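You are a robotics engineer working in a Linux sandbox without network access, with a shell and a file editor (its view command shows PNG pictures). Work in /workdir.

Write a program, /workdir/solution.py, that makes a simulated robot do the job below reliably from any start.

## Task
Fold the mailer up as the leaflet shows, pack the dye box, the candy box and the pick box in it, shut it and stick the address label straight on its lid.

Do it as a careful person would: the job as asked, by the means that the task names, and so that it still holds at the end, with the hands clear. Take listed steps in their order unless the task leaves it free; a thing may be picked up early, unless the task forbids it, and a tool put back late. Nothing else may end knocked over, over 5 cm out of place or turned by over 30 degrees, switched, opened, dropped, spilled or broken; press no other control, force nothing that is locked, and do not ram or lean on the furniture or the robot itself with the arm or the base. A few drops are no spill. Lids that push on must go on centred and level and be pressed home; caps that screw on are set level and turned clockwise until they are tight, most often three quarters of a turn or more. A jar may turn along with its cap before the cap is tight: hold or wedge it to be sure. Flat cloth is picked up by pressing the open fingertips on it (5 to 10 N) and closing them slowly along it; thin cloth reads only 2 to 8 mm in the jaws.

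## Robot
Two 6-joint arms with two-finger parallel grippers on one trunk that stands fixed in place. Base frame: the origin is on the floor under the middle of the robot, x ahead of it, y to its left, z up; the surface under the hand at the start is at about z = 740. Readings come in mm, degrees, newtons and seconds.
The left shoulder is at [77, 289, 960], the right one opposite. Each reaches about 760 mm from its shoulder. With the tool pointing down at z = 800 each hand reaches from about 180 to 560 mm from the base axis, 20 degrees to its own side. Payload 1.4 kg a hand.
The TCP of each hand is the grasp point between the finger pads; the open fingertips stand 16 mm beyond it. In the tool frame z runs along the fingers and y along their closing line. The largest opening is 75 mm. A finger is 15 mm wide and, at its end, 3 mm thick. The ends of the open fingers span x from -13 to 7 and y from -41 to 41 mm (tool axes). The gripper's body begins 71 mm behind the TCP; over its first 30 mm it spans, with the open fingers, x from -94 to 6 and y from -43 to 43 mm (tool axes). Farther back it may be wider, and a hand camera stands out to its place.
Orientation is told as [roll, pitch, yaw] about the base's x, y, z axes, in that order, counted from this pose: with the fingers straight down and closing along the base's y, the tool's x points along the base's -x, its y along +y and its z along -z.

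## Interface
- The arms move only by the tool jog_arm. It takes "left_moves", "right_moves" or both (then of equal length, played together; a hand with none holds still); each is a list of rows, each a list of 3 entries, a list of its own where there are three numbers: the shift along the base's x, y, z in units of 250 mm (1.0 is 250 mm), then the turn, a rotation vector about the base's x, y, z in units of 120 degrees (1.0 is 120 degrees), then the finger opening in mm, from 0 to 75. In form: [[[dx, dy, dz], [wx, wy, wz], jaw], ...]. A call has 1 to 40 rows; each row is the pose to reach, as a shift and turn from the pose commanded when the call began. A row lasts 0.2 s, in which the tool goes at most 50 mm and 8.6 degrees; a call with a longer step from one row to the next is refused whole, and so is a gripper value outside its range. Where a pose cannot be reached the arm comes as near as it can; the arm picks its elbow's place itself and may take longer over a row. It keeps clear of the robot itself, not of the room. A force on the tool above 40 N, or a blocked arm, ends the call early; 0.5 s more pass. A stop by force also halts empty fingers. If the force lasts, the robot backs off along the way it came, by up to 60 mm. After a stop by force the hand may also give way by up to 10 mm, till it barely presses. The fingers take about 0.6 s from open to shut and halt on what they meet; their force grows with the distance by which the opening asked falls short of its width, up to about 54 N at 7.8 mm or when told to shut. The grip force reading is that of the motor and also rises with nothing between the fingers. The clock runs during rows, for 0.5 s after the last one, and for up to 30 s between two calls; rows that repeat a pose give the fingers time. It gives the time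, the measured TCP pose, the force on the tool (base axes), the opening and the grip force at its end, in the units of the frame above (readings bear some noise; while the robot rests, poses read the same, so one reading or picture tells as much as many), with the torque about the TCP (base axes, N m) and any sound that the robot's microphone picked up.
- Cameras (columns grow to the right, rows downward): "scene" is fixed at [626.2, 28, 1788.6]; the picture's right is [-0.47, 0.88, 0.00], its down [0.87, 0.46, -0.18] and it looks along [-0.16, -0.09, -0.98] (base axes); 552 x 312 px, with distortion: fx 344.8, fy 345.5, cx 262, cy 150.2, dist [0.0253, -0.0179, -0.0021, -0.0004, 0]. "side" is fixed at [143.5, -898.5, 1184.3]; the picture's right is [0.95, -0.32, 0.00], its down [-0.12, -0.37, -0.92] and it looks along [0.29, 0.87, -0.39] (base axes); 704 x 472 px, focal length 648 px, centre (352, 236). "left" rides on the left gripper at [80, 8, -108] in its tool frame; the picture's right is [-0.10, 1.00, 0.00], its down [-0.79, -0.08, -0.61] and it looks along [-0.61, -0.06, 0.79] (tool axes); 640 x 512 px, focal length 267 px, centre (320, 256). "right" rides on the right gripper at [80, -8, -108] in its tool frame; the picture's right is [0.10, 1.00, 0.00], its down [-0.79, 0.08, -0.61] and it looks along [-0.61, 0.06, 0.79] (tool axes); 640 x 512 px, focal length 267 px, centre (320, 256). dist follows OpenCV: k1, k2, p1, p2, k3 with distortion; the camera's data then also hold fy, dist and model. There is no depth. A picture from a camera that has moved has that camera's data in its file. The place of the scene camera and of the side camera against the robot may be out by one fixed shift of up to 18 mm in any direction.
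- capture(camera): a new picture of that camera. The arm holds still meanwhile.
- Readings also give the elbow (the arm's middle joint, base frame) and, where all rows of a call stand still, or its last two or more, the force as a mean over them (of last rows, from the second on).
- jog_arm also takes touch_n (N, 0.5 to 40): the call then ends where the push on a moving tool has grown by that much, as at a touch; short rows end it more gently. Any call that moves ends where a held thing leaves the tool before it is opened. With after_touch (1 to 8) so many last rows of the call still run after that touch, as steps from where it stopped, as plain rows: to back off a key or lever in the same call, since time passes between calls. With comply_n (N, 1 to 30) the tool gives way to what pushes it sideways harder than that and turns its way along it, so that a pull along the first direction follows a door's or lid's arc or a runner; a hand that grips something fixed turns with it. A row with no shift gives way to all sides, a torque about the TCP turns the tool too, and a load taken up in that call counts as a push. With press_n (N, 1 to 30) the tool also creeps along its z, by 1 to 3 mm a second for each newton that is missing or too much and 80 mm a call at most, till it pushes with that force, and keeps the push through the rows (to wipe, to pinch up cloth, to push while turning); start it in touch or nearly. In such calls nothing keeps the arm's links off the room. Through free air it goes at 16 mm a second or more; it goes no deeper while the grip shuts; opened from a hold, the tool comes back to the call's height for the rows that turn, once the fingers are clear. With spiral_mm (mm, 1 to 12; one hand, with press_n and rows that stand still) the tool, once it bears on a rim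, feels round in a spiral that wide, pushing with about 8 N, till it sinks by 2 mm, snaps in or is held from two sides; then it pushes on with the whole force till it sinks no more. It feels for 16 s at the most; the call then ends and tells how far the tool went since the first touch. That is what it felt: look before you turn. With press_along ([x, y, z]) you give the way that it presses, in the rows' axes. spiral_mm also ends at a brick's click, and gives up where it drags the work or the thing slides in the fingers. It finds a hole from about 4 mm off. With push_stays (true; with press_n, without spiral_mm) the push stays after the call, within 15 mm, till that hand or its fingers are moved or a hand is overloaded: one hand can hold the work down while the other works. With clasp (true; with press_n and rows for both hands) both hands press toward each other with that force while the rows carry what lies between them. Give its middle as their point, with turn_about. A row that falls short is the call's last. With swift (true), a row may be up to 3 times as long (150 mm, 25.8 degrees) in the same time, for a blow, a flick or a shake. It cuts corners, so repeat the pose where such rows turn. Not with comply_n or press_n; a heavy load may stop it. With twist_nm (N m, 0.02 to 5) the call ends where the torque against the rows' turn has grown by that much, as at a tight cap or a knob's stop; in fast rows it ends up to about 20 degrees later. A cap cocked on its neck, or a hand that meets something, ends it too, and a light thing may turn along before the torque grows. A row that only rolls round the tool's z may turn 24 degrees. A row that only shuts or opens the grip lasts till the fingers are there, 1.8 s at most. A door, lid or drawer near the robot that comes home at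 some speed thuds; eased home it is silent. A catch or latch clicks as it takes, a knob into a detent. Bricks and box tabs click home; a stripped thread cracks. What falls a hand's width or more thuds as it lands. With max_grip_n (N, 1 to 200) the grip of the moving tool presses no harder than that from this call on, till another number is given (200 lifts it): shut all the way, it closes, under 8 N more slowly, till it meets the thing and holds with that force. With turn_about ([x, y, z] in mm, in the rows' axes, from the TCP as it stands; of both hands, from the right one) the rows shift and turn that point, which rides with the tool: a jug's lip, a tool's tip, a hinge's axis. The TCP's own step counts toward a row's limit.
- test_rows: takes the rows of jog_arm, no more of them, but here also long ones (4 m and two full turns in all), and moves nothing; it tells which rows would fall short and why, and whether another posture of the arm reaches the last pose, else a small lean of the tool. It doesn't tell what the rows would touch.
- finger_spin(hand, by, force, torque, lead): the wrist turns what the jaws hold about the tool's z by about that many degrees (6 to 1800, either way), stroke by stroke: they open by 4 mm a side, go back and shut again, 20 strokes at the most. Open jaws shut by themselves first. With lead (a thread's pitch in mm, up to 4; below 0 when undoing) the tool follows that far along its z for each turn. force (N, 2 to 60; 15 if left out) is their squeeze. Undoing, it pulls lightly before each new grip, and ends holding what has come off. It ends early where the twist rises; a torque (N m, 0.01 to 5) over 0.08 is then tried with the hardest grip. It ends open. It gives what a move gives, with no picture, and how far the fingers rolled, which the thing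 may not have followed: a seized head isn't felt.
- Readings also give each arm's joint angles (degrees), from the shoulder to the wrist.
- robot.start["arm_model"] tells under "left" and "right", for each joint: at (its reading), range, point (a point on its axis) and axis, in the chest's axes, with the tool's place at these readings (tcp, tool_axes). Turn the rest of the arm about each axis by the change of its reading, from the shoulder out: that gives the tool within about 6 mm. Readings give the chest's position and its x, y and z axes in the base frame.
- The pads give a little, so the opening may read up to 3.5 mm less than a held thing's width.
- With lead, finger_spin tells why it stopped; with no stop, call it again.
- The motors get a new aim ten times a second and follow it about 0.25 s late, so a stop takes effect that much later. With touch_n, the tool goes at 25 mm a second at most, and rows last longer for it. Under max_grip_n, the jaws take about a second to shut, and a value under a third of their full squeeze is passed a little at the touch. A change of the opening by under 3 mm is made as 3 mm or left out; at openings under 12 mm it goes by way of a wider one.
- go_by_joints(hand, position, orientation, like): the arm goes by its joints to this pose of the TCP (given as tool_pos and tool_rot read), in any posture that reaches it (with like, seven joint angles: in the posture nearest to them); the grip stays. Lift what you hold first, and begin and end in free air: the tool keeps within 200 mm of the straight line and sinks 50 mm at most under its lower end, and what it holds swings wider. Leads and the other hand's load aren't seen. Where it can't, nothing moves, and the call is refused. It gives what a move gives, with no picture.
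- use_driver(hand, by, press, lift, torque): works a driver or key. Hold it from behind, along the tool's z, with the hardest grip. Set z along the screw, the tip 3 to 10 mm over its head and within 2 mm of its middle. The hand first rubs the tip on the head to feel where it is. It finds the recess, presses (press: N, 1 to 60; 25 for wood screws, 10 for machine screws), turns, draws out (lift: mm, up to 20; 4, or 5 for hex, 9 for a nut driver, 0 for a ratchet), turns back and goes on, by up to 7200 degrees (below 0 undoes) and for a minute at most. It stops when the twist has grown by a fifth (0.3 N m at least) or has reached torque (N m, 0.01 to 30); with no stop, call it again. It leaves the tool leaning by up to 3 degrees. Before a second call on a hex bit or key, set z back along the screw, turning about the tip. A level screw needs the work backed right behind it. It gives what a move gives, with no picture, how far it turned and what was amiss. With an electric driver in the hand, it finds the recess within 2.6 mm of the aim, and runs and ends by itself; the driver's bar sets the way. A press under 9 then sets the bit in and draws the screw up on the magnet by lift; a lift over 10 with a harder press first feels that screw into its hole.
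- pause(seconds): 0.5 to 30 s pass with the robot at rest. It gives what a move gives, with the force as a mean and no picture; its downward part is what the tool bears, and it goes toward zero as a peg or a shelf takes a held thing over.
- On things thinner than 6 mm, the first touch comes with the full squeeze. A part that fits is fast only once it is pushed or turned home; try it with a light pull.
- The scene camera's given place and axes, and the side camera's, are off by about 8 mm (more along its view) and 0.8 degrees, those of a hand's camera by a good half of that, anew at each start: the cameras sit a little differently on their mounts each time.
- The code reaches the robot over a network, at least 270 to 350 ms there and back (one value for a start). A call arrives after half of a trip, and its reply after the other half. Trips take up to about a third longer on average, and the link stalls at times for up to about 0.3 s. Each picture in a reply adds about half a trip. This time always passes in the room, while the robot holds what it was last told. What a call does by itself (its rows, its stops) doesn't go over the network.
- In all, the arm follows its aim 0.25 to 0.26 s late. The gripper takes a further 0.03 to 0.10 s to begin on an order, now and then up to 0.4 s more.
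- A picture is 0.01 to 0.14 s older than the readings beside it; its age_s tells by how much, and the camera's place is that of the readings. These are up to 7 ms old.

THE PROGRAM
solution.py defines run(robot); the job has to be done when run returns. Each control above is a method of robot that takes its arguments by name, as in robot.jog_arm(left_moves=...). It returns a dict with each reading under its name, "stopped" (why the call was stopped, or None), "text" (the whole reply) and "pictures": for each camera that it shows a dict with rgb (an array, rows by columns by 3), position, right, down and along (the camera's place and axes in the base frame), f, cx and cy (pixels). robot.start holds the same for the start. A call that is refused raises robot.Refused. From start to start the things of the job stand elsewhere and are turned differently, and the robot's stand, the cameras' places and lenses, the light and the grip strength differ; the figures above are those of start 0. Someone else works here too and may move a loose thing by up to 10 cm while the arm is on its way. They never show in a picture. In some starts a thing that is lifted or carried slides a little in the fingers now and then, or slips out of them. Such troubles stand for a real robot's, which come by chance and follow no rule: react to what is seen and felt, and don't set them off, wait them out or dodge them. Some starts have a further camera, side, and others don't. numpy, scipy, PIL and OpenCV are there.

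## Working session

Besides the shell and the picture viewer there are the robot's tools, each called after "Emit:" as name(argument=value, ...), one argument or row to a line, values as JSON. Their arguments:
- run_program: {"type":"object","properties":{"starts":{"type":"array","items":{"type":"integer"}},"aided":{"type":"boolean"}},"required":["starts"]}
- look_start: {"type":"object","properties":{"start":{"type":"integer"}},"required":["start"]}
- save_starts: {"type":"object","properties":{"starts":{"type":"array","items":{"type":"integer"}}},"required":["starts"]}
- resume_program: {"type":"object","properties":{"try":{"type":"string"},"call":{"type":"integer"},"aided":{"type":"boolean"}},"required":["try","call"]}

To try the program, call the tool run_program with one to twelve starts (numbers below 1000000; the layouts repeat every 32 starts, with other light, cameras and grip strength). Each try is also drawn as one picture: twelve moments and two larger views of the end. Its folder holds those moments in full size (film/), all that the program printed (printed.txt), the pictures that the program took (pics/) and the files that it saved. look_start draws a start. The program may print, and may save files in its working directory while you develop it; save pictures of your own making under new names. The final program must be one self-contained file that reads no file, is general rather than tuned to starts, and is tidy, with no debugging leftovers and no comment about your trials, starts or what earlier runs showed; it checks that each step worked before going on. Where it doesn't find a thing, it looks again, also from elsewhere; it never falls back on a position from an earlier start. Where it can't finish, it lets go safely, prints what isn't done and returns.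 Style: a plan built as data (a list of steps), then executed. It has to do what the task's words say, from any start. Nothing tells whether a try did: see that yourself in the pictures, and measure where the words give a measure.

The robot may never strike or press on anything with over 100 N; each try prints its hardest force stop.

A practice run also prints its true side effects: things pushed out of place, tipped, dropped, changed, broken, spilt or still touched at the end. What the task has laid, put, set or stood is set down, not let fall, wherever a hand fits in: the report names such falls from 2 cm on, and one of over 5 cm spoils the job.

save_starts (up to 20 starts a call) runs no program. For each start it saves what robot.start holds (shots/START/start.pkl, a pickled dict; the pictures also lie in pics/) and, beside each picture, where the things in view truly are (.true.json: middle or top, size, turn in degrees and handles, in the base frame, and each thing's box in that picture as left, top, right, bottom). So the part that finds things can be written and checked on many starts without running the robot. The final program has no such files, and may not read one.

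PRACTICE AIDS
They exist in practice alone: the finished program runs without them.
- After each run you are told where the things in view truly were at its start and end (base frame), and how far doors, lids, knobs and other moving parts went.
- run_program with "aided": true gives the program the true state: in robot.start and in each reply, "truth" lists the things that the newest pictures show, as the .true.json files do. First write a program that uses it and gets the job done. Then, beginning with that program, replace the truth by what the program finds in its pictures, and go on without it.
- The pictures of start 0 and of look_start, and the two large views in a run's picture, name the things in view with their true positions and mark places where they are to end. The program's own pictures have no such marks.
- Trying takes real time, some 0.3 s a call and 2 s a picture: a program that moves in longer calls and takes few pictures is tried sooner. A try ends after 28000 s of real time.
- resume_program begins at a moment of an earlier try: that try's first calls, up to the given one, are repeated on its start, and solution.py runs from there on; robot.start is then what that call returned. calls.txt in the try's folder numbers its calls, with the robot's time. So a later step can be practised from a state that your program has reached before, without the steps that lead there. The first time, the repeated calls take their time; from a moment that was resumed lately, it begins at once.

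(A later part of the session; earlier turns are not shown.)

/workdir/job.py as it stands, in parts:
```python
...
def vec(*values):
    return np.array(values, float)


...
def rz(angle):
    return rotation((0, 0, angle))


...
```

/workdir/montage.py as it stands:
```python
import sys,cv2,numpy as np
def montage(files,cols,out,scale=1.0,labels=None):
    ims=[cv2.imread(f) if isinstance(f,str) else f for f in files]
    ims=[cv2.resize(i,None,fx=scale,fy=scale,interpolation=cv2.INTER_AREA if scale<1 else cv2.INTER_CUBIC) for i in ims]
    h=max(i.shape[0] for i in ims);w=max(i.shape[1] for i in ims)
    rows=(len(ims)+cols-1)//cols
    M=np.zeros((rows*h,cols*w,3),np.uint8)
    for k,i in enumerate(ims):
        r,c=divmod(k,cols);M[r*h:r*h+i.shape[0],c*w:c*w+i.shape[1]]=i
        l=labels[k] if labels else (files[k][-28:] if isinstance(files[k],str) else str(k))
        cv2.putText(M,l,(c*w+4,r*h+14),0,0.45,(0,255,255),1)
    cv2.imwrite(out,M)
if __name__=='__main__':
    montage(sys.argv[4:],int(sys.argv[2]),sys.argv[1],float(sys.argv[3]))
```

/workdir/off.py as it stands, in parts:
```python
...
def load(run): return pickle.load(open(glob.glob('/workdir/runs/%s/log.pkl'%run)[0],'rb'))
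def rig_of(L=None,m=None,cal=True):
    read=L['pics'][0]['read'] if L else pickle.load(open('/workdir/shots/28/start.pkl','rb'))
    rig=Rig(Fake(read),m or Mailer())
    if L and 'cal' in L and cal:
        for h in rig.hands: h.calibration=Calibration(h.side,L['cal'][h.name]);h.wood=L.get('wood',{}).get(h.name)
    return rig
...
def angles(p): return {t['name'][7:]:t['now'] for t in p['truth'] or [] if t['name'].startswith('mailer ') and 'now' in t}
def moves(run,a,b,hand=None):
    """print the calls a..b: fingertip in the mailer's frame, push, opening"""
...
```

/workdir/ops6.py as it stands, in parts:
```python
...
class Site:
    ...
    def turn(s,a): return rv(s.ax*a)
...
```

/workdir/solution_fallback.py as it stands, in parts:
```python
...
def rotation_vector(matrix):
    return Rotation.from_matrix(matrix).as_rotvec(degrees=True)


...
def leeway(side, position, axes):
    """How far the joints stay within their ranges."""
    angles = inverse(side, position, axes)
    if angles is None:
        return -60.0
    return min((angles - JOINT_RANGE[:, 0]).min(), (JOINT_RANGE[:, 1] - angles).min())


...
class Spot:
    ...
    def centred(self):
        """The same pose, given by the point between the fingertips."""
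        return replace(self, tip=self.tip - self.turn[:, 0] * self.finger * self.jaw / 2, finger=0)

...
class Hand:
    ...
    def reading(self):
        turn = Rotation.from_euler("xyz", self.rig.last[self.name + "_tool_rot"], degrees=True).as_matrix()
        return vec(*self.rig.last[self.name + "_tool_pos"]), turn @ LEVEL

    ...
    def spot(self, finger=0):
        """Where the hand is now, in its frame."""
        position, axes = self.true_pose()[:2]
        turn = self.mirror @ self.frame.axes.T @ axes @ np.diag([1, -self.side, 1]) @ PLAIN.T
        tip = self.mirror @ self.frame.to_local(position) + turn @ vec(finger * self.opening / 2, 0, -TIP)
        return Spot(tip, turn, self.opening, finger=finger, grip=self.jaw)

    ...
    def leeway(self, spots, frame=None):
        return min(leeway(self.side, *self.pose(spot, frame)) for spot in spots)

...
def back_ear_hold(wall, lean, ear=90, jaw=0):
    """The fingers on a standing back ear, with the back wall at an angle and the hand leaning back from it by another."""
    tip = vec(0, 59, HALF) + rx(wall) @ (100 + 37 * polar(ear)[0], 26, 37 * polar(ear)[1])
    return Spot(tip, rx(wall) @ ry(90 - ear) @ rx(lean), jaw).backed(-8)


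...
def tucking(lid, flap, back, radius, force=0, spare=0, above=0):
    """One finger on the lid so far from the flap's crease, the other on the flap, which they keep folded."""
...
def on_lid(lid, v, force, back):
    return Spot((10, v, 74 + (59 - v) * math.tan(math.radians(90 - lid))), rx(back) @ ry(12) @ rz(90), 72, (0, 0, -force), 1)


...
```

View /workdir/v/a.png

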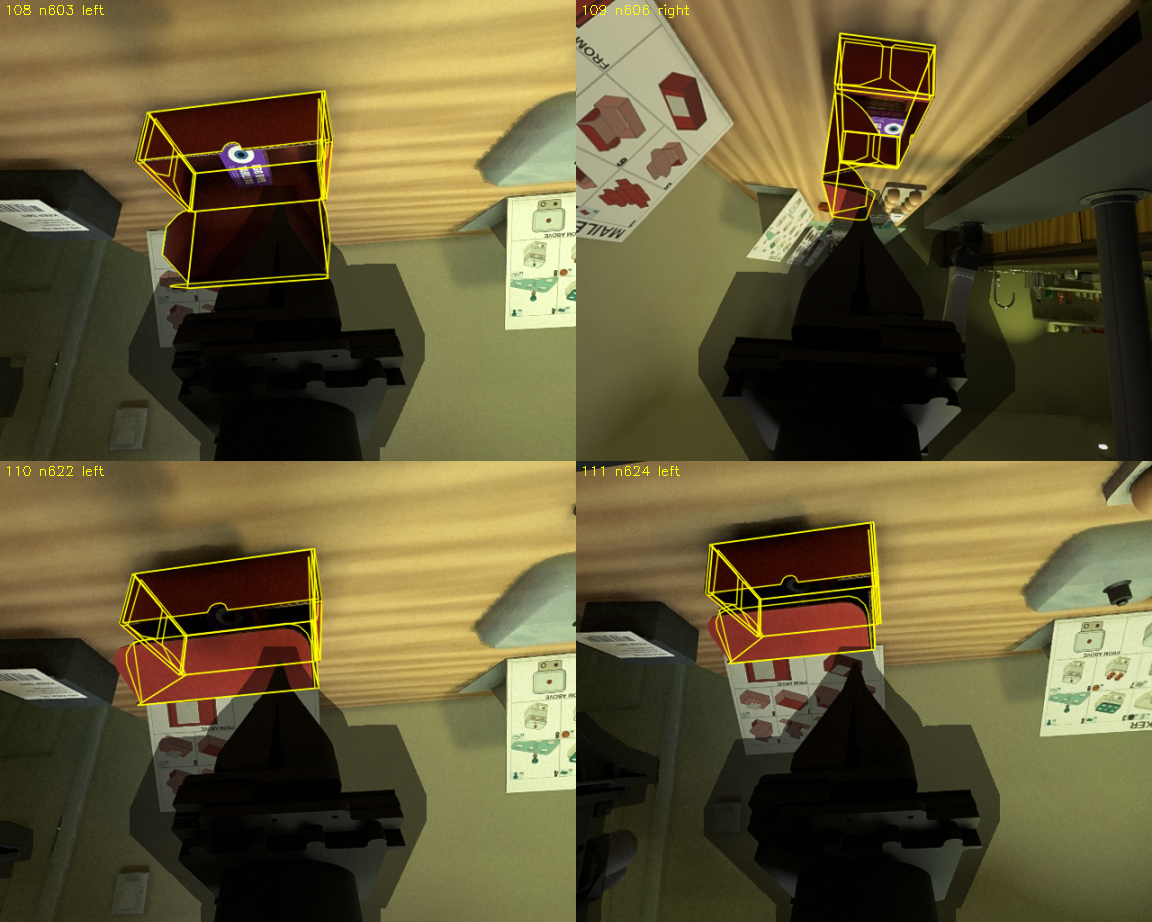

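```bash
cd /workdir; cat > t.py <<'E'
from off import *
sp=[tucking(0,113,20,44,5)]+[tucking(lid,113,20+0.35*lid,44-0.1*lid,5) for lid in (34,55)]+[tucking(67,112,20+.35*67,44-.12*67,5),on_lid(68,-5,5,15),on_lid(90,-12,14,0)]
for s in sp: print(s.centred().tip,round(s.jaw,1),rotation_vector(s.turn@rz(-90)))
for run,ns in (('135_start19',(609,612,615,616,617,618)),('135_start29',(613,616,619,620,621,622)),('135_start28',(642,645,648,649,650,651)),('135_start9',(623,626,629,630,631,632)),('135_start20',(602,605,608,609,610,611)),('135_start2',(670,673,676,677,678,679)),('135_start6',(622,625,628,629,630,631))):
    L=load(run);rig=rig_of(L);h=rig.right
    fr=[l for l in L['looks'] if L['pics'][l['pic']]['n']<ns[0]][-1]
    t=[x for x in L['pics'][fr['pic']]['truth'] if x['name']=='mailer'][0]
    print(run,'share %.2f'%fr['share'],'est %.1f %.1f %.1f'%(fr['seen'].x,fr['seen'].y,fr['seen'].yaw),t['centre'],t['yaw'],'lid %.1f bw %.1f'%(fr['seen'].angles['lid'],fr['seen'].angles['back wall']),'prior %.1f %.1f'%(fr['prior'].x,fr['prior'].y))
    h.frame=fr['seen']
    for n,s in zip(ns,sp):
        m=[m for m in L['moves'] if m['n']==n][0];rig.last=m['read'];q=h.spot()
        print('   ',n,m['where'][-5:][0],'err',q.tip-s.centred().tip,'rot',rotation_vector(q.turn@s.turn.T),'jaw %.1f'%h.opening,'lee %.0f'%h.leeway([s]),h.angles().round())
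E
python3 t.py
```

```text
[ 10.   39.2 168. ] 42.6 [-5.4 25.  -1.2]
[ 10.   -7.1 137. ] 43.0 [10.2 13.9  1.2]
[ 10.  -22.9 107.9] 45.3 [20.6 11.9  2.2]
[ 10.  -27.   90.5] 47.1 [25.3 11.8  2.7]
[ 10.  -39.8  90.5] 72 [14.9 11.9  1.6]
[ 10. -48.  74.] 72 [-0. 12. -0.]
135_start19 share 0.75 est 394.5 -27.4 -89.9 [390.0, -30.0, 741.0] -90.0 lid -2.0 bw 90.0 prior 394.9 -27.5
    609 shut_lid:2323 err [1.5 8.3 2.5] rot [-2.6  1.7 -0.4] jaw 42.6 lee 20 [ 28.  46.  54.  77.  63. -60.]
    612 shut_lid:2323 err [0.3 9.3 2.9] rot [0.5 1.6 0.6] jaw 42.9 lee 44 [ 40.  26.  93.  46.  84. -53.]
    615 shut_lid:2323 err [0.4 7.6 2.3] rot [0.3 1.4 0.8] jaw 43.8 lee 62 [ 45.  21. 110.  28.  95. -50.]
    616 shut_lid:2323 err [0.5 4.  1.8] rot [-0.5  1.1  1.1] jaw 48.6 lee 57 [ 48.  20. 117.  19.  98. -49.]
    617 shut_lid:2323 err [-2.4 12.6  5.2] rot [1.7 2.1 0.4] jaw 72.3 lee 60 [ 45.  23. 109.  29.  91. -48.]
    618 shut_lid:2323 err [-2.4 14.   1.1] rot [ 2.4  1.8 -0.8] jaw 72.0 lee 46 [ 41.  32.  98.  42.  81. -49.]
135_start29 share 0.82 est 429.2 -28.4 -92.0 [433.0, -31.0, 741.0] -92.0 lid -4.2 bw 90.0 prior 427.8 -27.4
    613 shut_lid:2323 err [-1.8 10.8  3.3] rot [-5.3  3.2 -0.9] jaw 42.4 lee 14 [ 26.  54.  38.  79.  62. -59.]
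    616 shut_lid:2323 err [-1.3  7.6  3.2] rot [0.3 1.4 0.2] jaw 42.6 lee 41 [ 39.  28.  88.  42.  87. -51.]
    619 shut_lid:2323 err [0.2 5.  3.1] rot [-0.4  1.3  0.6] jaw 43.7 lee 60 [ 44.  23. 105.  24.  96. -49.]
    620 shut_lid:2323 err [0.8 2.1 1.5] rot [-1.   1.3  0.5] jaw 48.6 lee 64 [ 46.  22. 113.  15. 100. -48.]
    621 shut_lid:2323 err [-3.9 11.   6.8] rot [1.3 2.5 0.1] jaw 72.0 lee 58 [ 44.  24. 105.  25.  93. -47.]
    622 shut_lid:2323 err [-4.  10.9  1.3] rot [ 1.2  2.5 -1.1] jaw 72.0 lee 43 [ 40.  34.  93.  38.  82. -47.]
135_start28 share 0.84 est 425.5 -88.8 -98.8 [428.0, -88.0, 741.0] -98.0 lid -0.8 bw 90.0 prior 424.4 -88.9
    642 shut_lid:2323 err [ 1.7 -1.1 -4. ] rot [-1.6 -0.4  0.4] jaw 42.9 lee 21 [ 20.  38.  67.  67.  65. -59.]
    645 shut_lid:2323 err [ 0.7 -0.2 -1.3] rot [-0.1 -0.3  1. ] jaw 42.3 lee 45 [ 32.  22.  98.  42.  86. -51.]
    648 shut_lid:2323 err [ 3.6 -3.8 -4.3] rot [-1.3 -0.6  0.7] jaw 45.5 lee 61 [ 38.  18. 114.  25.  95. -47.]
    649 shut_lid:2323 err [ 3.4 -7.  -5.8] rot [-2.  -0.8  0.7] jaw 45.5 lee 54 [ 41.  18. 121.  16.  99. -46.]
    650 shut_lid:2323 err [-2.   5.4  0.5] rot [1.5 0.3 0.1] jaw 72.5 lee 61 [ 39.  20. 114.  25.  93. -46.]
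    651 shut_lid:2323 err [-0.5  5.1 -4.7] rot [ 1.6  0.  -0.5] jaw 72.5 lee 47 [ 34.  29. 103.  37.  82. -47.]
135_start9 share 0.85 est 413.3 -92.7 -102.3 [422.0, -91.0, 741.0] -101.0 lid -1.5 bw 90.0 prior 409.6 -90.8
    623 shut_lid:2323 err [ 3.  -0.3 -2.1] rot [-2.1 -0.2  0.1] jaw 42.6 lee 26 [ 19.  34.  72.  63.  63. -57.]
    626 shut_lid:2323 err [ 1.4  3.3 -1.1] rot [ 0.3 -0.7  0.7] jaw 42.6 lee 46 [ 33.  21. 100.  40.  86. -48.]
    629 shut_lid:2323 err [ 3.2 -4.  -3.7] rot [-0.9 -0.8  0.5] jaw 44.9 lee 59 [ 40.  17. 115.  23.  96. -44.]
    630 shut_lid:2323 err [ 4.  -5.7 -3.5] rot [-1.7 -0.9  0.5] jaw 45.5 lee 53 [ 42.  17. 121.  15. 100. -43.]
    631 shut_lid:2323 err [-1.8  5.3  1.7] rot [1.5 0.4 0. ] jaw 71.8 lee 60 [ 39.  19. 115.  23.  93. -43.]
    632 shut_lid:2323 err [-0.2  3.2 -5.3] rot [ 1.  -0.1 -0.5] jaw 71.8 lee 49 [ 35.  27. 105.  35.  81. -44.]
135_start20 share 0.77 est 428.9 -88.3 -98.2 [430.0, -88.0, 741.0] -97.0 lid -1.4 bw 90.0 prior 427.1 -88.1
    602 shut_lid:2323 err [ 2.2 -1.3 -4.7] rot [-2.6 -0.3  0.3] jaw 43.1 lee 20 [ 20.  41.  63.  70.  63. -65.]
    605 shut_lid:2323 err [ 0.9 -0.1 -2.6] rot [-0.2 -0.5  0.6] jaw 41.4 lee 45 [ 32.  23.  97.  43.  84. -56.]
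    608 shut_lid:2323 err [ 3.1 -5.5 -5. ] rot [-1.3 -0.7  0.7] jaw 45.6 lee 62 [ 38.  19. 113.  25.  94. -53.]
    609 shut_lid:2323 err [ 3.5 -7.7 -6. ] rot [-1.9 -1.1  0.7] jaw 45.4 lee 55 [ 41.  19. 120.  16.  98. -52.]
    610 shut_lid:2323 err [-2.3  6.3  0.7] rot [ 1.7  0.5 -0. ] jaw 72.8 lee 61 [ 38.  21. 113.  25.  91. -51.]
    611 shut_lid:2323 err [-0.2  4.3 -5.1] rot [ 1.2 -0.  -0.4] jaw 72.8 lee 47 [ 34.  30. 102.  38.  80. -53.]
135_start2 share 0.82 est 421.7 -99.6 -104.3 [410.0, -99.0, 741.0] -104.0 lid -0.8 bw 90.0 prior 420.2 -98.1
    670 shut_lid:2323 err [ 4.6 -0.1 -2.5] rot [-0.7 -1.1  0.4] jaw 43.1 lee 26 [ 19.  33.  75.  65.  67. -53.]
    673 shut_lid:2323 err [ 2.7  4.5 -0.3] rot [-0.1 -0.5  0.8] jaw 42.8 lee 46 [ 32.  21. 100.  44.  88. -45.]
    676 shut_lid:2323 err [ 3.6 -0.8 -2. ] rot [-0.9 -0.8  1. ] jaw 43.4 lee 61 [ 38.  17. 115.  28.  98. -41.]
    677 shut_lid:2323 err [ 3.5 -2.7 -1.3] rot [-1.5 -0.8  0.7] jaw 47.4 lee 54 [ 41.  17. 121.  20. 103. -40.]
    678 shut_lid:2323 err [0.2 8.2 2.7] rot [1.6 0.5 0.1] jaw 72.5 lee 61 [ 38.  19. 116.  27.  96. -39.]
    679 shut_lid:2323 err [ 1.1  6.8 -3.3] rot [ 0.7  0.4 -0.1] jaw 72.5 lee 49 [ 33.  27. 106.  39.  83. -41.]
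135_start6 share 0.77 est 442.7 -82.3 -100.2 [451.0, -80.0, 741.0] -100.0 lid -1.0 bw 90.0 prior 441.0 -80.2
    622 shut_lid:2323 err [ 2.  -2.5 -4.7] rot [-2.2 -0.3  0.3] jaw 42.9 lee 19 [ 20.  41.  62.  66.  65. -54.]
    625 shut_lid:2323 err [ 1.9 -0.4 -2.2] rot [-0.2 -0.3  1. ] jaw 42.1 lee 43 [ 32.  24.  94.  40.  87. -46.]
    628 shut_lid:2323 err [ 4.1 -4.7 -4.6] rot [-1.2 -1.   0.4] jaw 46.7 lee 61 [ 39.  20. 110.  23.  97. -42.]
    629 shut_lid:2323 err [ 4.7 -6.6 -5.5] rot [-1.9 -1.   0.5] jaw 47.5 lee 60 [ 41.  20. 117.  14. 101. -42.]
    630 shut_lid:2323 err [-2.1  5.7  1.2] rot [1.6 0.5 0.1] jaw 72.6 lee 59 [ 39.  22. 110.  23.  94. -41.]
    631 shut_lid:2323 err [ 0.1  1.6 -5.5] rot [ 0.4 -0.2 -0.6] jaw 72.6 lee 45 [ 34.  31.  99.  37.  82. -42.]
```

```bash
cd /workdir; cat > t.py <<'E'
from off import *
for run,a,b in (('135_start19',548,621),('135_start29',575,625)):
    L=load(run);rig=rig_of(L);h=rig.right;ms=L['moves'];print(run)
    for k,m in enumerate(ms[:-1]):
        if a<=m['n']<=b and np.abs(vec(*m['read']['right_tool_pos'])-ms[k-1]['read']['right_tool_pos']).max()>2:
            rig.last=m['read'];aim=ms[k+1]['aim']['right'];r=h.reading()
            print(m['n'],m['control'][:3],[w for w in m['where'] if w.split(':')[0] not in('go','follow','send','call')][-1],r[0]-aim[0],rotation_vector(r[1]@aim[1].T),'lee %.1f'%leeway(-1,*aim),r[0].round(),m['read']['stopped'] or '')
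E
python3 t.py
```

```text
135_start19
552 jog travel:411 [ 1.1 -0.4  2.3] [-0.6 -1.1  0.5] lee 44.3 [ 274. -101.  924.] 
554 jog travel:411 [10.1 -1.4  2.3] [ 1.3 -0.5 -2.8] lee 46.3 [ 338. -155.  872.] 
555 jog take_wall:1830 [ 4.6 -0.3  3.5] [ 2.   0.  -0.1] lee 49.9 [ 332. -132.  836.] 
556 jog take_wall:1831 [ 7.6 -1.   5.1] [2.  0.  0.1] lee 48.3 [ 335. -112.  800.] 
568 jog grip:417 [8.6 1.8 5.9] [ 2.7 -0.  -0.8] lee 48.0 [ 333. -116.  797.] 
569 jog nudge:420 [9.2 0.5 2.4] [ 1.9 -0.3 -1.3] lee 51.4 [ 337. -144.  847.] 
570 jog travel:411 [9.  1.4 3.6] [ 0.3 -2.3  1. ] lee 14.0 [ 334. -341.  960.] 
571 jog travel:411 [ 3.4 -2.3  4. ] [-0.3 -1.   0.3] lee 44.4 [ 281. -100.  926.] 
573 jog travel:411 [10.3  1.3  2.4] [-1.1 -3.4 -2.2] lee 14.0 [ 335. -341.  959.] 
574 jog travel:411 [4.9 0.8 4.3] [-0.6 -2.  -1.1] lee 14.0 [ 330. -341.  961.] 
581 jog travel:411 [ 7.3 -0.6  2.4] [ 1.1  0.  -1. ] lee 2.3 [ 413. -219. 1005.] 
583 jog travel:411 [4.4 1.3 5.6] [ 3.3 -0.5  0.9] lee 10.1 [ 453. -140. 1025.] 
584 jog fold_flap:2274 [5.2 0.3 5.4] [2.4 0.  0. ] lee 27.9 [455. -92. 975.] 
586 jog fold_flap:2276 [5.1 1.9 0.3] [0.8 1.3 2.4] lee 16.2 [456. -88. 919.] 
587 jog fold_flap:2277 [6.8 0.2 2.1] [ 1.3 -0.7  1.5] lee 33.2 [426. -92. 949.] 
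589 jog fold_flap:2279 [12.1 -0.2 10.7] [ 2.  -1.6 -0.1] lee 28.5 [ 393. -142.  989.] 
590 jog travel:411 [ 6.7 -1.3  2.9] [ 1. -0. -1.] lee 1.4 [ 410. -222. 1006.] 
592 jog travel:411 [8.5 5.7 6.9] [ 4.  -1.4  1.3] lee 2.5 [ 457.  -67. 1025.] 
593 jog fold_flap:2283 [6.8 1.6 5. ] [ 2.4 -0.7 -0.1] lee 1.4 [455. -71. 999.] 
594 jog fold_flap:2284 [ 1.1 -0.2  6.9] [ 2.2  1.2 -1.1] lee 23.4 [447. -76. 904.] 
595 jog fold_flap:2285 [ 9.   0.7 -0. ] [ 1.4 -0.2 -0.9] lee 1.9 [454. -74. 994.] 
596 jog travel:411 [ 4.7 -2.9  1.4] [ 1.   0.3 -1.1] lee 0.8 [ 411. -226. 1004.] 
598 jog travel:411 [8.8 3.  2.5] [ 0.5 -2.5  1.4] lee 14.0 [ 333. -339.  959.] 
605 jog travel:411 [ 6.4 -0.1  1.8] [ 1.   0.1 -0.9] lee 1.8 [ 412. -244.  997.] 
607 jog travel:411 [6.5 1.7 5. ] [ 3.5 -1.2  0.7] lee 2.2 [449. -49. 994.] 
608 jog tuck_in:2298 [ 0.7 -1.3  6. ] [ 1.6  0.5 -0.2] lee 8.5 [442. -52. 961.] 
609 jog tuck_in:2299 [3.4 1.1 6. ] [ 2.1  1.  -0.7] lee 12.8 [442. -52. 923.] 
612 jog tuck_in:2303 [11.2  0.6  5.9] [ 2.  -1.1  0.6] lee 40.9 [394. -49. 892.] 
615 jog tuck_in:2307 [11.3  0.4  6. ] [ 1.6 -1.4  0.7] lee 58.9 [375. -48. 862.] 
616 jog tuck_in:2308 [8.5 0.3 6.1] [ 1.3 -0.8  1. ] lee 58.2 [366. -48. 843.] 
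617 jog tuck_in:2309 [17.9  2.8  8.9] [ 2.1 -3.3  0.3] lee 56.3 [364. -46. 848.] 
618 jog tuck_in:2310 [22.6  4.4  8.8] [ 2.2 -5.  -0.6] lee 42.5 [359. -46. 829.] 
619 jog nudge:420 [10.9  2.   0.1] [ 2.  -1.4 -0.5] lee 30.6 [347. -48. 880.] 
620 jog travel:411 [8.9 1.2 5.6] [-0.1 -2.6  0.8] lee 14.0 [ 334. -341.  962.] 
135_start29
575 jog travel:411 [4.4 0.  6.4] [-0.5 -1.  -0.2] lee 50.4 [315. -80. 940.] 
577 jog travel:411 [13.3  0.6  6.7] [-1.4 -3.7 -2.2] lee 20.2 [ 345. -348.  963.] 
578 jog travel:411 [ 8.8 -0.3  7.3] [-0.8 -2.3 -1. ] lee 20.2 [ 341. -348.  964.] 
585 jog travel:411 [ 8.8 -0.7  6.2] [ 1.3  0.  -1.2] lee 8.3 [ 446. -224. 1011.] 
587 jog travel:411 [ 8.3  3.4 10.2] [ 3.  -1.6  0.3] lee 12.2 [ 495. -138. 1037.] 
588 jog fold_flap:2274 [6.1 1.4 4.9] [ 2.3  0.5 -0.2] lee 30.3 [495. -89. 984.] 
590 jog fold_flap:2276 [6.1 3.6 1. ] [0.6 1.1 2.9] lee 12.2 [478. -89. 951.] 
591 jog fold_flap:2277 [5.8 1.6 3.5] [ 1.4 -0.1  1.7] lee 36.2 [454. -88. 978.] 
593 jog fold_flap:2279 [13.4  0.8 12.1] [ 2.5 -1.6  0. ] lee 30.7 [ 423. -140. 1017.] 
594 jog travel:411 [ 8.  -0.3  6.7] [ 1.3  0.1 -0.8] lee 7.9 [ 445. -226. 1011.] 
596 jog travel:411 [28.8 14.7 19.8] [ 5.6 -6.7  1. ] lee 3.6 [ 523.  -52. 1046.] 
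597 jog fold_flap:2283 [25.4 11.8 11. ] [ 4.2 -4.6  0.1] lee 5.8 [ 518.  -54. 1012.] 
598 jog fold_flap:2284 [ 1.2  1.7 10.6] [ 2.4  0.7 -1.1] lee 21.0 [489. -65. 915.] 
599 jog fold_flap:2285 [26.2  7.2 11. ] [ 3.6 -4.6 -1. ] lee 5.0 [ 516.  -60. 1014.] 
600 jog travel:411 [ 9.8 -0.1  7.4] [ 1.2 -0.1 -1. ] lee 8.0 [ 448. -226. 1012.] 
602 jog travel:411 [10.6  3.2  6.7] [ 0.1 -2.8  1.2] lee 20.2 [ 342. -345.  963.] 
609 jog travel:411 [ 8.3 -1.1  5.9] [ 1.4 -0.4 -1.3] lee 8.5 [ 444. -249. 1004.] 
611 jog travel:411 [12.8  6.  12.2] [ 3.8 -3.   0.6] lee 5.8 [ 501.  -40. 1012.] 
612 jog tuck_in:2298 [20.1  9.9  9.2] [ 4.  -4.1 -0.2] lee 5.0 [507. -35. 973.] 
613 jog tuck_in:2299 [3.  4.2 6.9] [ 3.1  1.  -0.8] lee 10.3 [485. -42. 930.] 
616 jog tuck_in:2303 [10.9  2.   8.3] [ 1.8 -1.5  0.3] lee 44.9 [430. -34. 905.] 
619 jog tuck_in:2307 [10.1  0.5  8.9] [ 1.5 -1.2  0.7] lee 63.0 [408. -33. 878.] 
620 jog tuck_in:2308 [7.8 0.1 7.8] [ 1.5 -0.7  0.5] lee 62.1 [400. -33. 859.] 
621 jog tuck_in:2309 [17.5  3.7 13.4] [ 2.5 -3.4  0.1] lee 60.4 [399. -28. 863.] 
622 jog tuck_in:2310 [23.7  6.6 13.2] [ 3.1 -4.9 -0.7] lee 45.9 [396. -28. 838.] 
623 jog nudge:420 [12.6  3.3  4.4] [ 2.4 -1.8 -0.4] lee 34.1 [384. -32. 889.] 
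624 jog travel:411 [9.9 2.  6.5] [-0.1 -2.6  0.6] lee 20.2 [ 342. -346.  963.] 
```

```bash
cd /workdir; cat > t.py <<'E'
from off import *
def tr(run,name,a=0,b=9999):
    L=load(run);rig=rig_of(L);h=getattr(rig,name);ms=L['moves'];out=[]
    for k,m in enumerate(ms[:-1]):
        w=[w for w in m['where'] if w.split(':')[0] not in('go','follow','send','call')][-1]
        if m['control']=='go_by_joints' and m['kw']['hand']==name: out.append('ANCHOR%d(%s)'%(m['n'],m['where'][-3]))
        if m['read']['stopped']: out.append('STOP%d'%m['n'])
        if 'press_n' in m['kw']: out.append('P%d'%m['n'])
        if a<=m['n']<=b and w.startswith('travel') and np.abs(vec(*m['read'][name+'_tool_pos'])-ms[k-1]['read'][name+'_tool_pos']).max()>2:
            rig.last=m['read'];aim=ms[k+1]['aim'][name];r=h.reading();d=r[0]-aim[0]
            out.append('%d:%.0f,%.0f,%.0f'%(m['n'],*d))
    print(run,name,' '.join(out))
tr('135_start19','right',280,560);tr('135_start29','right',280,580)
E
python3 t.py
```

```text
135_start19 right ANCHOR147(bring_blank:1615) ANCHOR271(crease_front_wall:1686) 280:-2,-2,0 282:-4,-0,3 296:-0,-0,-3 300:-2,0,-2 302:-2,-2,-0 P306 P308 ANCHOR310(perform:2478) ANCHOR314(fold_front_wall:1722) 315:-1,-2,-0 317:1,2,-2 321:-2,-1,-2 330:1,1,-2 334:-1,1,3 350:1,4,-6 351:-1,2,-4 P357 358:-4,1,-0 360:8,1,2 P368 ANCHOR377(raise_back_wall:1760) 378:7,-1,-4 P379 380:-2,-1,0 P382 383:0,0,-1 385:2,-2,1 STOP389 397:-0,-0,-2 399:-3,-0,-1 STOP417 427:15,-0,3 428:1,-1,5 430:13,-2,5 431:6,1,4 433:8,1,4 439:7,-6,5 446:8,1,5 448:8,-0,5 450:9,1,1 537:7,-2,4 539:5,-4,2 545:9,3,4 552:1,-0,2 554:10,-1,2 ANCHOR676(let_go:2467) ANCHOR747(let_go:2467)
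135_start29 right ANCHOR274(rest:1213) 283:-1,-2,-0 285:2,1,0 290:-1,-2,-0 292:-4,-3,1 306:2,0,1 310:-1,-0,0 312:-2,-1,0 P316 P318 ANCHOR320(perform:2478) ANCHOR324(fold_front_wall:1722) 325:0,0,-0 327:2,0,-1 331:-1,-2,0 340:2,0,-1 344:-2,-0,2 361:4,3,-2 362:0,1,-1 P368 369:-2,-1,-0 371:5,1,2 P379 ANCHOR388(raise_back_wall:1760) 389:6,1,-1 P390 391:-1,-1,-1 P393 394:1,-3,-0 396:1,-4,-1 STOP400 408:-14,-4,-15 ANCHOR409(picture:1175) 410:1,1,0 412:-1,-2,-1 STOP432 442:17,0,7 443:5,-1,6 445:14,0,7 446:7,1,9 448:8,-0,7 454:8,3,8 461:9,3,5 463:9,1,8 465:10,1,7 541:7,-1,7 543:7,-2,5 549:11,4,7 556:5,-0,4 558:11,0,7 574:12,2,6 575:4,0,6 577:13,1,7 578:9,-0,7 ANCHOR680(let_go:2467) ANCHOR747(let_go:2467)
```

```bash
cd /workdir; cat > t.py <<'E'
from off import *
import collections
for s in (0,2,3,5,6,9,15,19,20,27,28,29):
    L=load('135_start%d'%s)
    print(s,[(m['n'],[w for w in m['where'] if w.split(':')[0] not in('go','follow','send','call')][-1],m['read']['stopped'][:70]) for m in L['moves'] if m['read']['stopped']][:6])
E
python3 t.py | cut -c1-700; python3 - <<'E'
import sys; sys.path.insert(0,'/workdir')
from off import *
moves('135_start19',411,428)
E
```

```text
0 [(430, 'roll:1785', 'stopped in row 16 (right hand): the held thing left the tool; the comm'), (432, 'press_home:1790', 'stopped in row 3 (right hand): the held thing left the tool; the comma')]
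2 [(281, 'stroke:1530', 'stopped in row 12 (right hand): the held thing left the tool; the comm'), (381, 'roll:1785', 'stopped in row 16 (right hand): the held thing left the tool; the comm'), (692, 'take_label:2376', 'stopped in row 2 (right hand): the force on the tool passed its limit '), (708, 'take_label:2376', 'stopped in row 1 (right hand): the force on the tool passed its limit ')]
3 [(407, 'press_home:1790', 'stopped in row 6 (right hand): the held thing left the tool; the comma'), (496, 'travel:411', 'stopped in row 14 (right hand): the force on the tool passed its limit')]
5 []
6 [(256, 'settle:467', 'stopped in row 5 (right hand): the force on the tool passed its limit '), (644, 'take_label:2376', 'stopped in row 2 (right hand): the force on the tool passed its limit ')]
9 [(645, 'take_label:2376', 'stopped in row 2 (right hand): the force on the tool passed its limit '), (661, 'take_label:2376', 'stopped in row 2 (right hand): the force on the tool passed its limit ')]
15 [(472, 'press_home:1790', 'stopped in row 6 (right hand): the held thing left the tool; the comma'), (560, 'press_home:1790', 'stopped in row 5 (right hand): the held thing left the tool; the comma')]
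19 [(389, 'roll:1785', 'stopped in row 15 (right hand): the held thing left the tool; the comm'), (417, 'press_home:1790', 'stopped in row 6 (left hand): the held thing left the tool; the comman')]
20 []
27 [(383, 'roll:1784', 'stopped in row 4 (right hand): the force on the tool passed its limit ')]
28 []
29 [(400, 'roll:1785', 'stopped in row 15 (right hand): the held thing left the tool; the comm'), (432, 'press_home:1790', 'stopped in row 6 (left hand): the held thing left the tool; the comman')]
412 880 travel:411  l tip [269.5 -17.2  78.5] jaw 0.0 push [-3. -2.  0.] F [-2.  1.  0.]  
413 882 roll:1782  l tip [276.1 -25.2  25.2] jaw 0.0 push [-10.   4.  -7.] F [-1.  0. -0.]  
414 883 roll:1783  l tip [267.7 -20.   10.2] jaw 0.0 push [-7.  2. -7.] F [-2.  1.  2.]  
415 888 roll:1784  l tip [122.7 -16.3  75.9] jaw 59.7 push [-3.  2. -3.] F [-0.  2.  3.] r tip [103.8 -16.   46.7] jaw 8.7 push [-0. -2. -3.] F [-1. -1.  8.]  
416 892 roll:1785  l tip [90.6 27.3 33.6] jaw 42.3 push [ 5. -1.  0.] F [-1.  0.  3.]  
417 895 press_home:1790  l tip [89.2 31.1 36. ] jaw 19.8 push [0. 0. 0.] F [-1. -1.  1.] r tip [104.4 -15.2  47.3] jaw 8.7 push [-0. -2. -4.] F [-1. -0.  4.]  stopped in row 6 (left hand): the held t
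418 897 press_home:1792  l tip [93.7 32.6 35.8] jaw 8.7 push [ 2. -4. -0.] F [-0. -6.  5.] r tip [104.9 -14.6  47.5] jaw 8.7 push [-0. -3. -4.] F [ 1. -0.  3.]  
419 899 grip:417  l tip [93.5 32.6 35.9] jaw 9.3 push [ 3. -5. -0.] F [ 1. -3.  2.]  
420 901 press_home:1799  l tip [93.3 31.5 32.4] jaw 9.6 push [ 4. -7. -8.] F [-2. -2. 11.] click, click 
421 903 grip:417  l tip [95.4 26.6 25.6] jaw 20.4 push [ 4. -8. -2.] F [-0. -0.  8.]  
422 906 press_home:1803  l tip [93.7 28.5 92. ] jaw 20.4 push [ 3. -8.  7.] F [ 1.  1. -2.]  
423 908 travel:411  l tip [413.8 -32.9 199.7] jaw 20.4 push [-1. -4.  0.] F [-2.  1. -0.]  
424 910 carry:1346  l tip [414.1 -40.  201. ] jaw 20.4 push [-0. -0. -3.] F [-1.  1.  1.] r tip [ 59.1 -30.8  52.6] jaw 8.7 push [-0. -0. -7.] F [-3. -2.  0.]  
425 912 grip:417  r tip [ 60.  -31.2  52.4] jaw 29.7 push [-0. -1. -6.] F [1. 1. 0.]  
426 914 nudge:420  r tip [ 52.1 -56.4 104.1] jaw 29.7 push [ 1. -6.  2.] F [ 0. -0. -2.]  
427 916 travel:411  r tip [266.9 -70.8 204.2] jaw 29.7 push [ -1.  -9. -12.] F [-2.  0. -1.]  
428 919 travel:411  r tip [  13.3 -124.3  175.4] jaw 0.0 push [ -1.   4. -13.] F [-2. -3. -2.]  
```

```bash
cd /workdir; cat tabs.py | head -40; python3 - <<'E'
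import sys; sys.path.insert(0,'/workdir')
from off import *
L=load('135_start15')
n=[m['n'] for m in L['moves'] if any(w.startswith('roll:') for w in m['where'])][0]
moves('135_start15',n-3,n+16)
for s in (9,3,28,20):
    L=load('135_start%d'%s)
    n=[m['n'] for m in L['moves'] if any(w.startswith('roll:') for w in m['where'])][0]
    print(s);moves('135_start%d'%s,n+3,n+10)
E
```

```text
from off import *
import sys
def tabs(run):
    L=load(run)
    ms={m['n']:m for m in L['moves']}
    for i,p in enumerate(L['pics']):
        a=angles(p);m=ms.get(p['n']-1) or ms.get(p['n']-2)
        if not m: continue
        w=' '.join(m['where'])
        if 'press_home' not in w and 'roll:' not in w: continue
        for h in('right','left'):
            k=[a.get(h+' '+n) for n in('outer wall','wall top','inner wall')]
            if any(x and x>40 for x in k):
                s=''
                if k[1] and k[2]:
                    o=k[0] or 90
                    t=vec(103.3,1.4)+70*polar(o)+6.8*polar(o+k[1])+70.2*polar(o+k[1]+k[2]);s='tab %s'%t.round(1)
                print(run,p['n'],p['cam'],h,k,s,'jaw %.1f'%m['read'][h+'_opening'],'F %.0f'%m['read'][h+'_contact_force'][2],m['read'].get('heard') or '')
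for r in sys.argv[1:]: tabs(r)
420 883 travel:411  r tip [ 147.2 -160.5  216.6] jaw 0.0 push [ 1.  1. -2.] F [ 1. -0.  0.]  
422 886 travel:411  r tip [267.4 -17.4  79. ] jaw 0.0 push [-1. -2.  2.] F [-2.  1.  1.]  
423 888 roll:1782  r tip [272.4 -24.3  26.6] jaw 0.0 push [-2.  2. -0.] F [-3.  2.  1.]  
424 889 roll:1783  r tip [266.  -21.    9.2] jaw 0.0 push [-1.  0.  0.] F [-1.  1.  2.]  
425 894 roll:1784  l tip [98.  27.6 14. ] jaw 2.0 push [ -3.  10. -16.] F [-4.  2. 13.] r tip [122.8 -20.9  72.8] jaw 59.7 push [-5.  6. -2.] F [ 2. -4. -2.]  
426 898 roll:1785  l tip [97.4 35.3 14.2] jaw 2.0 push [-1. -1. -5.] F [-2.  4. 11.] r tip [95.1 23.1 31.4] jaw 42.7 push [ 2. 11. -9.] F [-2.  1.  2.]  
427 900 press_home:1790  l tip [96.1 36.  14.1] jaw 2.0 push [ 0. -3. -3.] F [-3.  1. 13.] r tip [93.2 29.5 33.9] jaw 19.9 push [ 0.  6. -6.] F [-0.  1.  3.]  
428 901 press_home:1792  r tip [97.8 29.7 33.6] jaw 8.7 push [ 0.  2. -4.] F [2. 3. 3.]  
429 903 grip:417  r tip [97.8 30.4 33.8] jaw 9.2 push [ 1.  0. -2.] F [-4.  1.  0.]  
430 906 press_home:1799  r tip [97.  29.5 30.7] jaw 9.2 push [  1.  -3. -10.] F [-4. -0. 11.]  
431 907 press_home:1799  r tip [97.  30.2 28.9] jaw 9.4 push [  1.  -1. -13.] F [-5. -1. 12.]  
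432 909 press_home:1799  r tip [97.2 30.6 27.3] jaw 9.4 push [  1.   3. -16.] F [-7. -2. 20.]  
433 910 press_home:1799   
434 912 press_home:1805  l tip [94.8 37.  13.9] jaw 2.0 push [ 1. -6. -0.] F [-4.  2. 15.] r tip [95.4 29.1 30.8] jaw 14.5 push [ 1. -6.  6.] F [ 2.  0. -4.]  
435 914 press_home:1792  r tip [98.5 29.9 30.8] jaw 8.8 push [ 0. -7.  7.] F [3. 2. 0.]  
436 916 grip:417  r tip [98.  29.2 30.7] jaw 9.4 push [ 0. -6.  6.] F [ 4.  2. -1.]  
437 919 press_home:1799  r tip [98.3 27.8 28.2] jaw 9.4 push [ 1. -5. -6.] F [-5. -0.  8.]  
438 920 press_home:1799  r tip [98.7 28.1 27.6] jaw 9.4 push [  1.   2. -14.] F [-6.  0. 15.]  
9
399 833 roll:1784  r tip [122.  -18.2  75. ] jaw 59.8 push [-4.  4. -3.] F [ 2. -2. -0.]  
400 837 roll:1785  r tip [95.6 23.9 31.2] jaw 41.9 push [ 2.  8. -6.] F [-3. -0.  3.]  
401 839 press_home:1790  r tip [96.2 29.3 34. ] jaw 21.9 push [-1.  7. -9.] F [-4. -0. 10.]  
402 841 press_home:1792  r tip [99.9 32.5 35.6] jaw 8.5 push [-0.  1. -4.] F [2. 0. 4.]  
403 843 grip:417  r tip [100.   32.3  35.3] jaw 9.2 push [-0. -0. -4.] F [-0. -0.  5.]  
404 846 press_home:1799  r tip [99.1 31.4 32.4] jaw 9.4 push [  0.  -0. -13.] F [-4. -2. 11.] click, click 
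405 847 grip:417  r tip [100.4  24.9  25.9] jaw 20.5 push [-0.  0. -8.] F [ 0. -1.  7.]  
406 850 press_home:1803  r tip [95.6 30.2 95.9] jaw 20.5 push [ 1. -7.  4.] F [ 0. -0. -3.]  
3
405 886 roll:1784  l tip [98.9 27.3 23.7] jaw 2.2 push [ -3.  18. -24.] F [-4.  1. 15.] r tip [121.7 -18.6  74.4] jaw 59.9 push [-2.  3. -1.] F [ 3. -1. -1.]  
406 890 roll:1785  r tip [94.8 25.2 32.2] jaw 42.2 push [ 2.  7. -5.] F [-1.  1.  3.]  
407 892 press_home:1790  l tip [99.4 28.6 23.8] jaw 2.2 push [ -3.  16. -22.] F [-2.  0. 14.] r tip [94.6 30.6 33.7] jaw 20.4 push [0. 0. 0.] F [-2. -0.  3.]  stopped in row 6 (right hand): the held 
408 894 press_home:1792  r tip [99.5 32.1 34.4] jaw 8.5 push [ 0. -4.  0.] F [1. 1. 2.]  
409 896 grip:417  r tip [98.4 31.8 34.6] jaw 9.2 push [ 0. -3. -1.] F [-0.  0.  0.]  
410 898 press_home:1799  l tip [99.9 30.2 23.5] jaw 2.2 push [ -3.  13. -18.] F [-3.  2. 12.] r tip [99.4 31.8 31.7] jaw 9.2 push [ 1. -7. -7.] F [-5. -3. 12.]  
411 900 press_home:1799  r tip [99.4 32.  29.9] jaw 9.2 push [  1.  -4. -11.] F [-2. -1. 12.]  
412 902 press_home:1799  r tip [98.6 32.2 27.4] jaw 9.2 push [  1.  -3. -12.] F [-6. -2. 18.]  
28
436 921 roll:1784  l tip [108.   35.8  21.6] jaw 2.0 push [  1. -29.  23.] F [-3.  4. 14.] r tip [122.6 -17.1  73.7] jaw 59.7 push [-1.  3. -0.] F [ 2. -1. -2.]  
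437 926 roll:1785  l tip [105.2  36.3  21.9] jaw 2.0 push [  3. -30.  24.] F [-2.  4. 13.] r tip [95.4 24.8 32.1] jaw 42.6 push [ 2.  6. -6.] F [-2.  0.  2.]  
438 928 press_home:1790  l tip [102.8  36.9  21.5] jaw 2.0 push [  4. -33.  27.] F [-2.  2. 15.] r tip [89.2 30.  34. ] jaw 19.7 push [ 1.  1. -2.] F [-1.  2.  3.]  
439 930 press_home:1792  l tip [101.5  36.5  21.4] jaw 2.0 push [  5. -33.  28.] F [-2.  1. 14.] r tip [94.3 31.5 34. ] jaw 8.7 push [ 1. -4.  1.] F [2. 7. 3.]  
440 931 grip:417  r tip [94.2 31.9 34.1] jaw 9.6 push [ 2. -5.  2.] F [-1.  4.  2.]  
441 934 press_home:1799  r tip [93.2 30.6 32.1] jaw 9.6 push [  2.  -4. -10.] F [-4.  1. 11.]  
442 936 press_home:1799  r tip [93.3 31.7 29.4] jaw 9.9 push [ 3. -6. -8.] F [-3.  0. 11.]  
443 937 press_home:1799  l tip [101.5  36.8  20.9] jaw 2.0 push [  5. -35.  30.] F [-4.  4. 17.] r tip [93.7 31.7 28. ] jaw 9.9 push [  1.  -0. -14.] F [-8. -3. 20.]  
20
400 868 roll:1784  r tip [121.6 -17.8  74.4] jaw 59.9 push [-2.  4. -1.] F [ 3. -2. -0.]  
401 872 roll:1785  r tip [95.6 23.1 30.4] jaw 42.0 push [ 2.  8. -5.] F [-2. -1.  2.]  
402 874 press_home:1790  r tip [95.4 27.2 31.9] jaw 21.0 push [-1.  8. -7.] F [-3. -0.  6.]  
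403 876 press_home:1792  r tip [100.3  29.9  33.3] jaw 8.4 push [-1.  2. -4.] F [-1.  0.  5.]  
404 878 grip:417  r tip [100.4  30.1  33.6] jaw 9.2 push [-1.  3. -4.] F [-0.  0.  3.]  
405 881 press_home:1799  r tip [99.4 29.3 29.8] jaw 9.2 push [ 0. -4. -9.] F [-4. -1. 11.] click, click 
406 883 grip:417  r tip [99.3 26.3 26.4] jaw 20.2 push [ 2. -5. -4.] F [-2.  0.  7.]  
407 885 press_home:1803  r tip [93.8 30.  95.4] jaw 20.2 push [ 2. -9.  6.] F [ 0.  0. -3.]  
```

```bash
cd /workdir; cat > t.py <<'E'
from off import *
for run in sorted(glob.glob('runs/13[345]_start*')):
    run=run[5:]
    try: L=load(run)
    except Exception: continue
    ms=L['moves'];out='';rig=rig_of(L);prev=None
    for k,m in enumerate(ms):
        w=[x for x in m['where'] if x.startswith('press_home')]
        if not w: continue
        side='left' if any('fold_left' in x for x in m['where']) or m['read']['left_opening']!=m['read']['left_opening'] else None
        dl=np.abs(vec(*m['read']['left_tool_pos'])-ms[k-1]['read']['left_tool_pos']).max()+abs(m['read']['left_opening']-ms[k-1]['read']['left_opening'])
        dr=np.abs(vec(*m['read']['right_tool_pos'])-ms[k-1]['read']['right_tool_pos']).max()+abs(m['read']['right_opening']-ms[k-1]['read']['right_opening'])
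        if not any(x.startswith('press_home') for x in ms[k-1]['where']):
            name='left' if dl>dr else 'right';out+=' || '+name[0].upper()+':';first=int(w[0].split(':')[1])
        line=int(w[0].split(':')[1])-first
        c=(m['read'].get('heard') or '').count('click')
        if line==2: out+=' [%.1f'%m['read'][name+'_opening']
        elif 'max_grip_n' in m['kw'] and m['kw']['max_grip_n']<100: out+='>%.1f'%m['read'][name+'_opening']
        elif line==9: out+=' %.0f'%m['read'][name+'_contact_force'][2]
        out+='C'*c
    if out: print(run[:3],run[9:],out[:330])
E
python3 t.py
```

```text
135 0  || R: [9.0>9.6 12 12 15CC || L: [17.1 [8.4>9.0 14 12CC
135 15  || R: [8.7>9.2 11 12 20 25 [8.8>9.4 8 15 22 26 [8.8>9.5 11 16 28 [8.8>9.2 10 15 24 30 [8.8>9.5 9 17 26 || R: [8.7>9.7 9 9 17 17 18 28 [8.3>8.8 10 17 17 19 28 [8.3>9.4 10 9 16 25 30 [8.2>8.7 10 20 20 22 22 19 29 [8.2>9.2 12 8 10 26 || R: [10.5 [9.4>10.2 17 26 [9.5>10.0 15 27 [9.2>9.4 18 27 [8.8>9.5 15 25 || R: [8.2>9.2 8 10 10 1
135 19  || R: [8.7>9.6 7CC || L: [8.7>9.3 11CC
135 2  || R: [14.3 [8.4>9.0 14 14CC || L: [13.3 [8.4>9.0 14 15CC
135 20  || R: [8.4>9.2 11CC || L: [16.8 [8.4>9.0 14 18CC
135 27  || R: [0.0
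135 28  || R: [8.7>9.6 11 11 20 26 [9.0>9.3 6 16 22 27 [9.0>9.6 9 15 23 24CC || L: [16.2 [13.3 [8.4>9.0 10CC
135 29  || R: [8.6>9.4 9CC || L: [8.6>9.1 8CC
135 3  || R: [8.5>9.2 12 12 18 24CC || L: [16.3 [8.5>9.2 15 14CC
135 5  || R: [10.0 [8.9>9.5 14 18CC || L: [16.7 [8.4>8.9 12 18CC
135 6  || R: [8.4>9.2 14CC || L: [17.0 [8.4>9.2 14 15CC
135 9  || R: [8.5>9.2 11CC || L: [8.5>9.2 12CC
```

```bash
cd /workdir; cat > t.py <<'E'
from off import *
for run in sorted(glob.glob('runs/135_start*')):
    run=run[5:];L=load(run);ms=L['moves']
    n=[m['n'] for m in ms if any(w.startswith('roll:') for w in m['where'])]
    if not n: continue
    out=[]
    for l in L['looks']:
        p=L['pics'][l['pic']]
        if 'back wall' in l['spans'] and p['n']<n[0]: a=angles(p);out.append('%.0f/%.1f'%(l['seen'].angles['back wall'],a.get('back wall',np.nan)))
    a={}
    for p in L['pics']:
        if p['n']<n[0]: a.update(angles(p))
    m=[m for m in ms if m['n']==n[0]][0];rig=rig_of(L);rig.last=m['read'];rig.left.frame=[l for l in L['looks'] if L['pics'][l['pic']]['n']<n[0]][-1]['seen']
    sp=rig.left.spot()
    print(run,out,{''.join(w[0] for w in k.split()):v for k,v in a.items() if k in('back wall','front wall','right back ear','right front ear','left back ear')},sp.tip.round(),rotation_vector(sp.turn).round())
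print(back_ear_hold(84,37-84).tip,rotation_vector(back_ear_hold(84,37-84).turn))
E
python3 t.py
```

```text
135_start0 ['-0/nan', '27/27.6', '52/56.5', '86/85.0'] {'lbe': 90.1, 'rbe': 88.3, 'bw': 84.9, 'rfe': 87.6, 'fw': 86.5} [98. 24. 22.] [37.  0.  0.]
135_start15 ['-0/nan', '19/19.0', '48/55.8', '91/92.3'] {'rfe': 87.8, 'fw': 85.7, 'rbe': 87.0, 'lbe': 89.8, 'bw': 92.3} [97. 25. 14.] [37. -0.  0.]
135_start19 ['-1/nan', '31/27.2', '51/51.7', '87/86.9'] {'rbe': 89.7, 'rfe': 87.7, 'bw': 87.5, 'lbe': 88.0, 'fw': 85.7} [100.  27.  22.] [39.  1.  2.]
135_start2 ['-0/nan', '27/27.1', '57/56.9', '84/86.0'] {'fw': 86.0, 'lbe': 89.7, 'bw': 86.4, 'rfe': 86.9, 'rbe': 90.4} [99. 30. 23.] [39.  0.  0.]
135_start20 ['-1/nan', '27/28.0', '58/57.4', '85/85.8'] {'rfe': 87.8, 'rbe': 89.6, 'fw': 85.6, 'lbe': 90.3, 'bw': 86.2} [99. 28. 23.] [39.  0.  0.]
135_start27 ['-0/nan', '27/28.2', '57/57.4', '86/86.0'] {'rbe': 90.1, 'lbe': 89.9, 'fw': 85.4, 'bw': 86.0, 'rfe': 87.9} [100.  25.  23.] [38. -0. -0.]
135_start28 ['-0/-0.0', '26/27.6', '57/58.5', '87/88.1'] {'rfe': 87.7, 'rbe': 90.6, 'fw': 85.8, 'lbe': 89.3, 'bw': 88.3} [101.  26.  24.] [39.  1.  1.]
135_start29 ['-0/-0.0', '28/27.9', '55/55.6', '86/86.5'] {'rbe': 90.0, 'rfe': 87.6, 'bw': 86.7, 'lbe': 90.0, 'fw': 86.2} [99. 27. 23.] [39. -0. -0.]
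135_start3 ['-0/0.0', '28/27.8', '49/56.3', '90/91.2'] {'rfe': 87.8, 'fw': 86.3, 'rbe': 89.5, 'lbe': 89.8, 'bw': 91.2} [99. 27. 24.] [36.  0.  0.]
135_start5 ['-0/nan', '27/27.7', '58/57.4', '84/84.4'] {'rbe': 89.3, 'fw': 85.7, 'lbe': 90.4, 'bw': 85.1, 'rfe': 87.3} [98. 31. 24.] [39.  0. -0.]
135_start6 ['-0/nan', '26/27.6', '58/58.3', '86/86.3'] {'rbe': 89.1, 'rfe': 87.5, 'lbe': 89.5, 'fw': 85.2, 'bw': 86.8} [100.  29.  22.] [39.  1.  1.]
135_start9 ['-0/nan', '21/21.8', '49/57.0', '90/90.6'] {'rfe': 87.7, 'rbe': 90.6, 'lbe': 90.2, 'bw': 90.5, 'fw': 85.2} [98. 27. 23.] [37. -0.  0.]
[100.   29.7  24.7] [37.  0.  0.]
```

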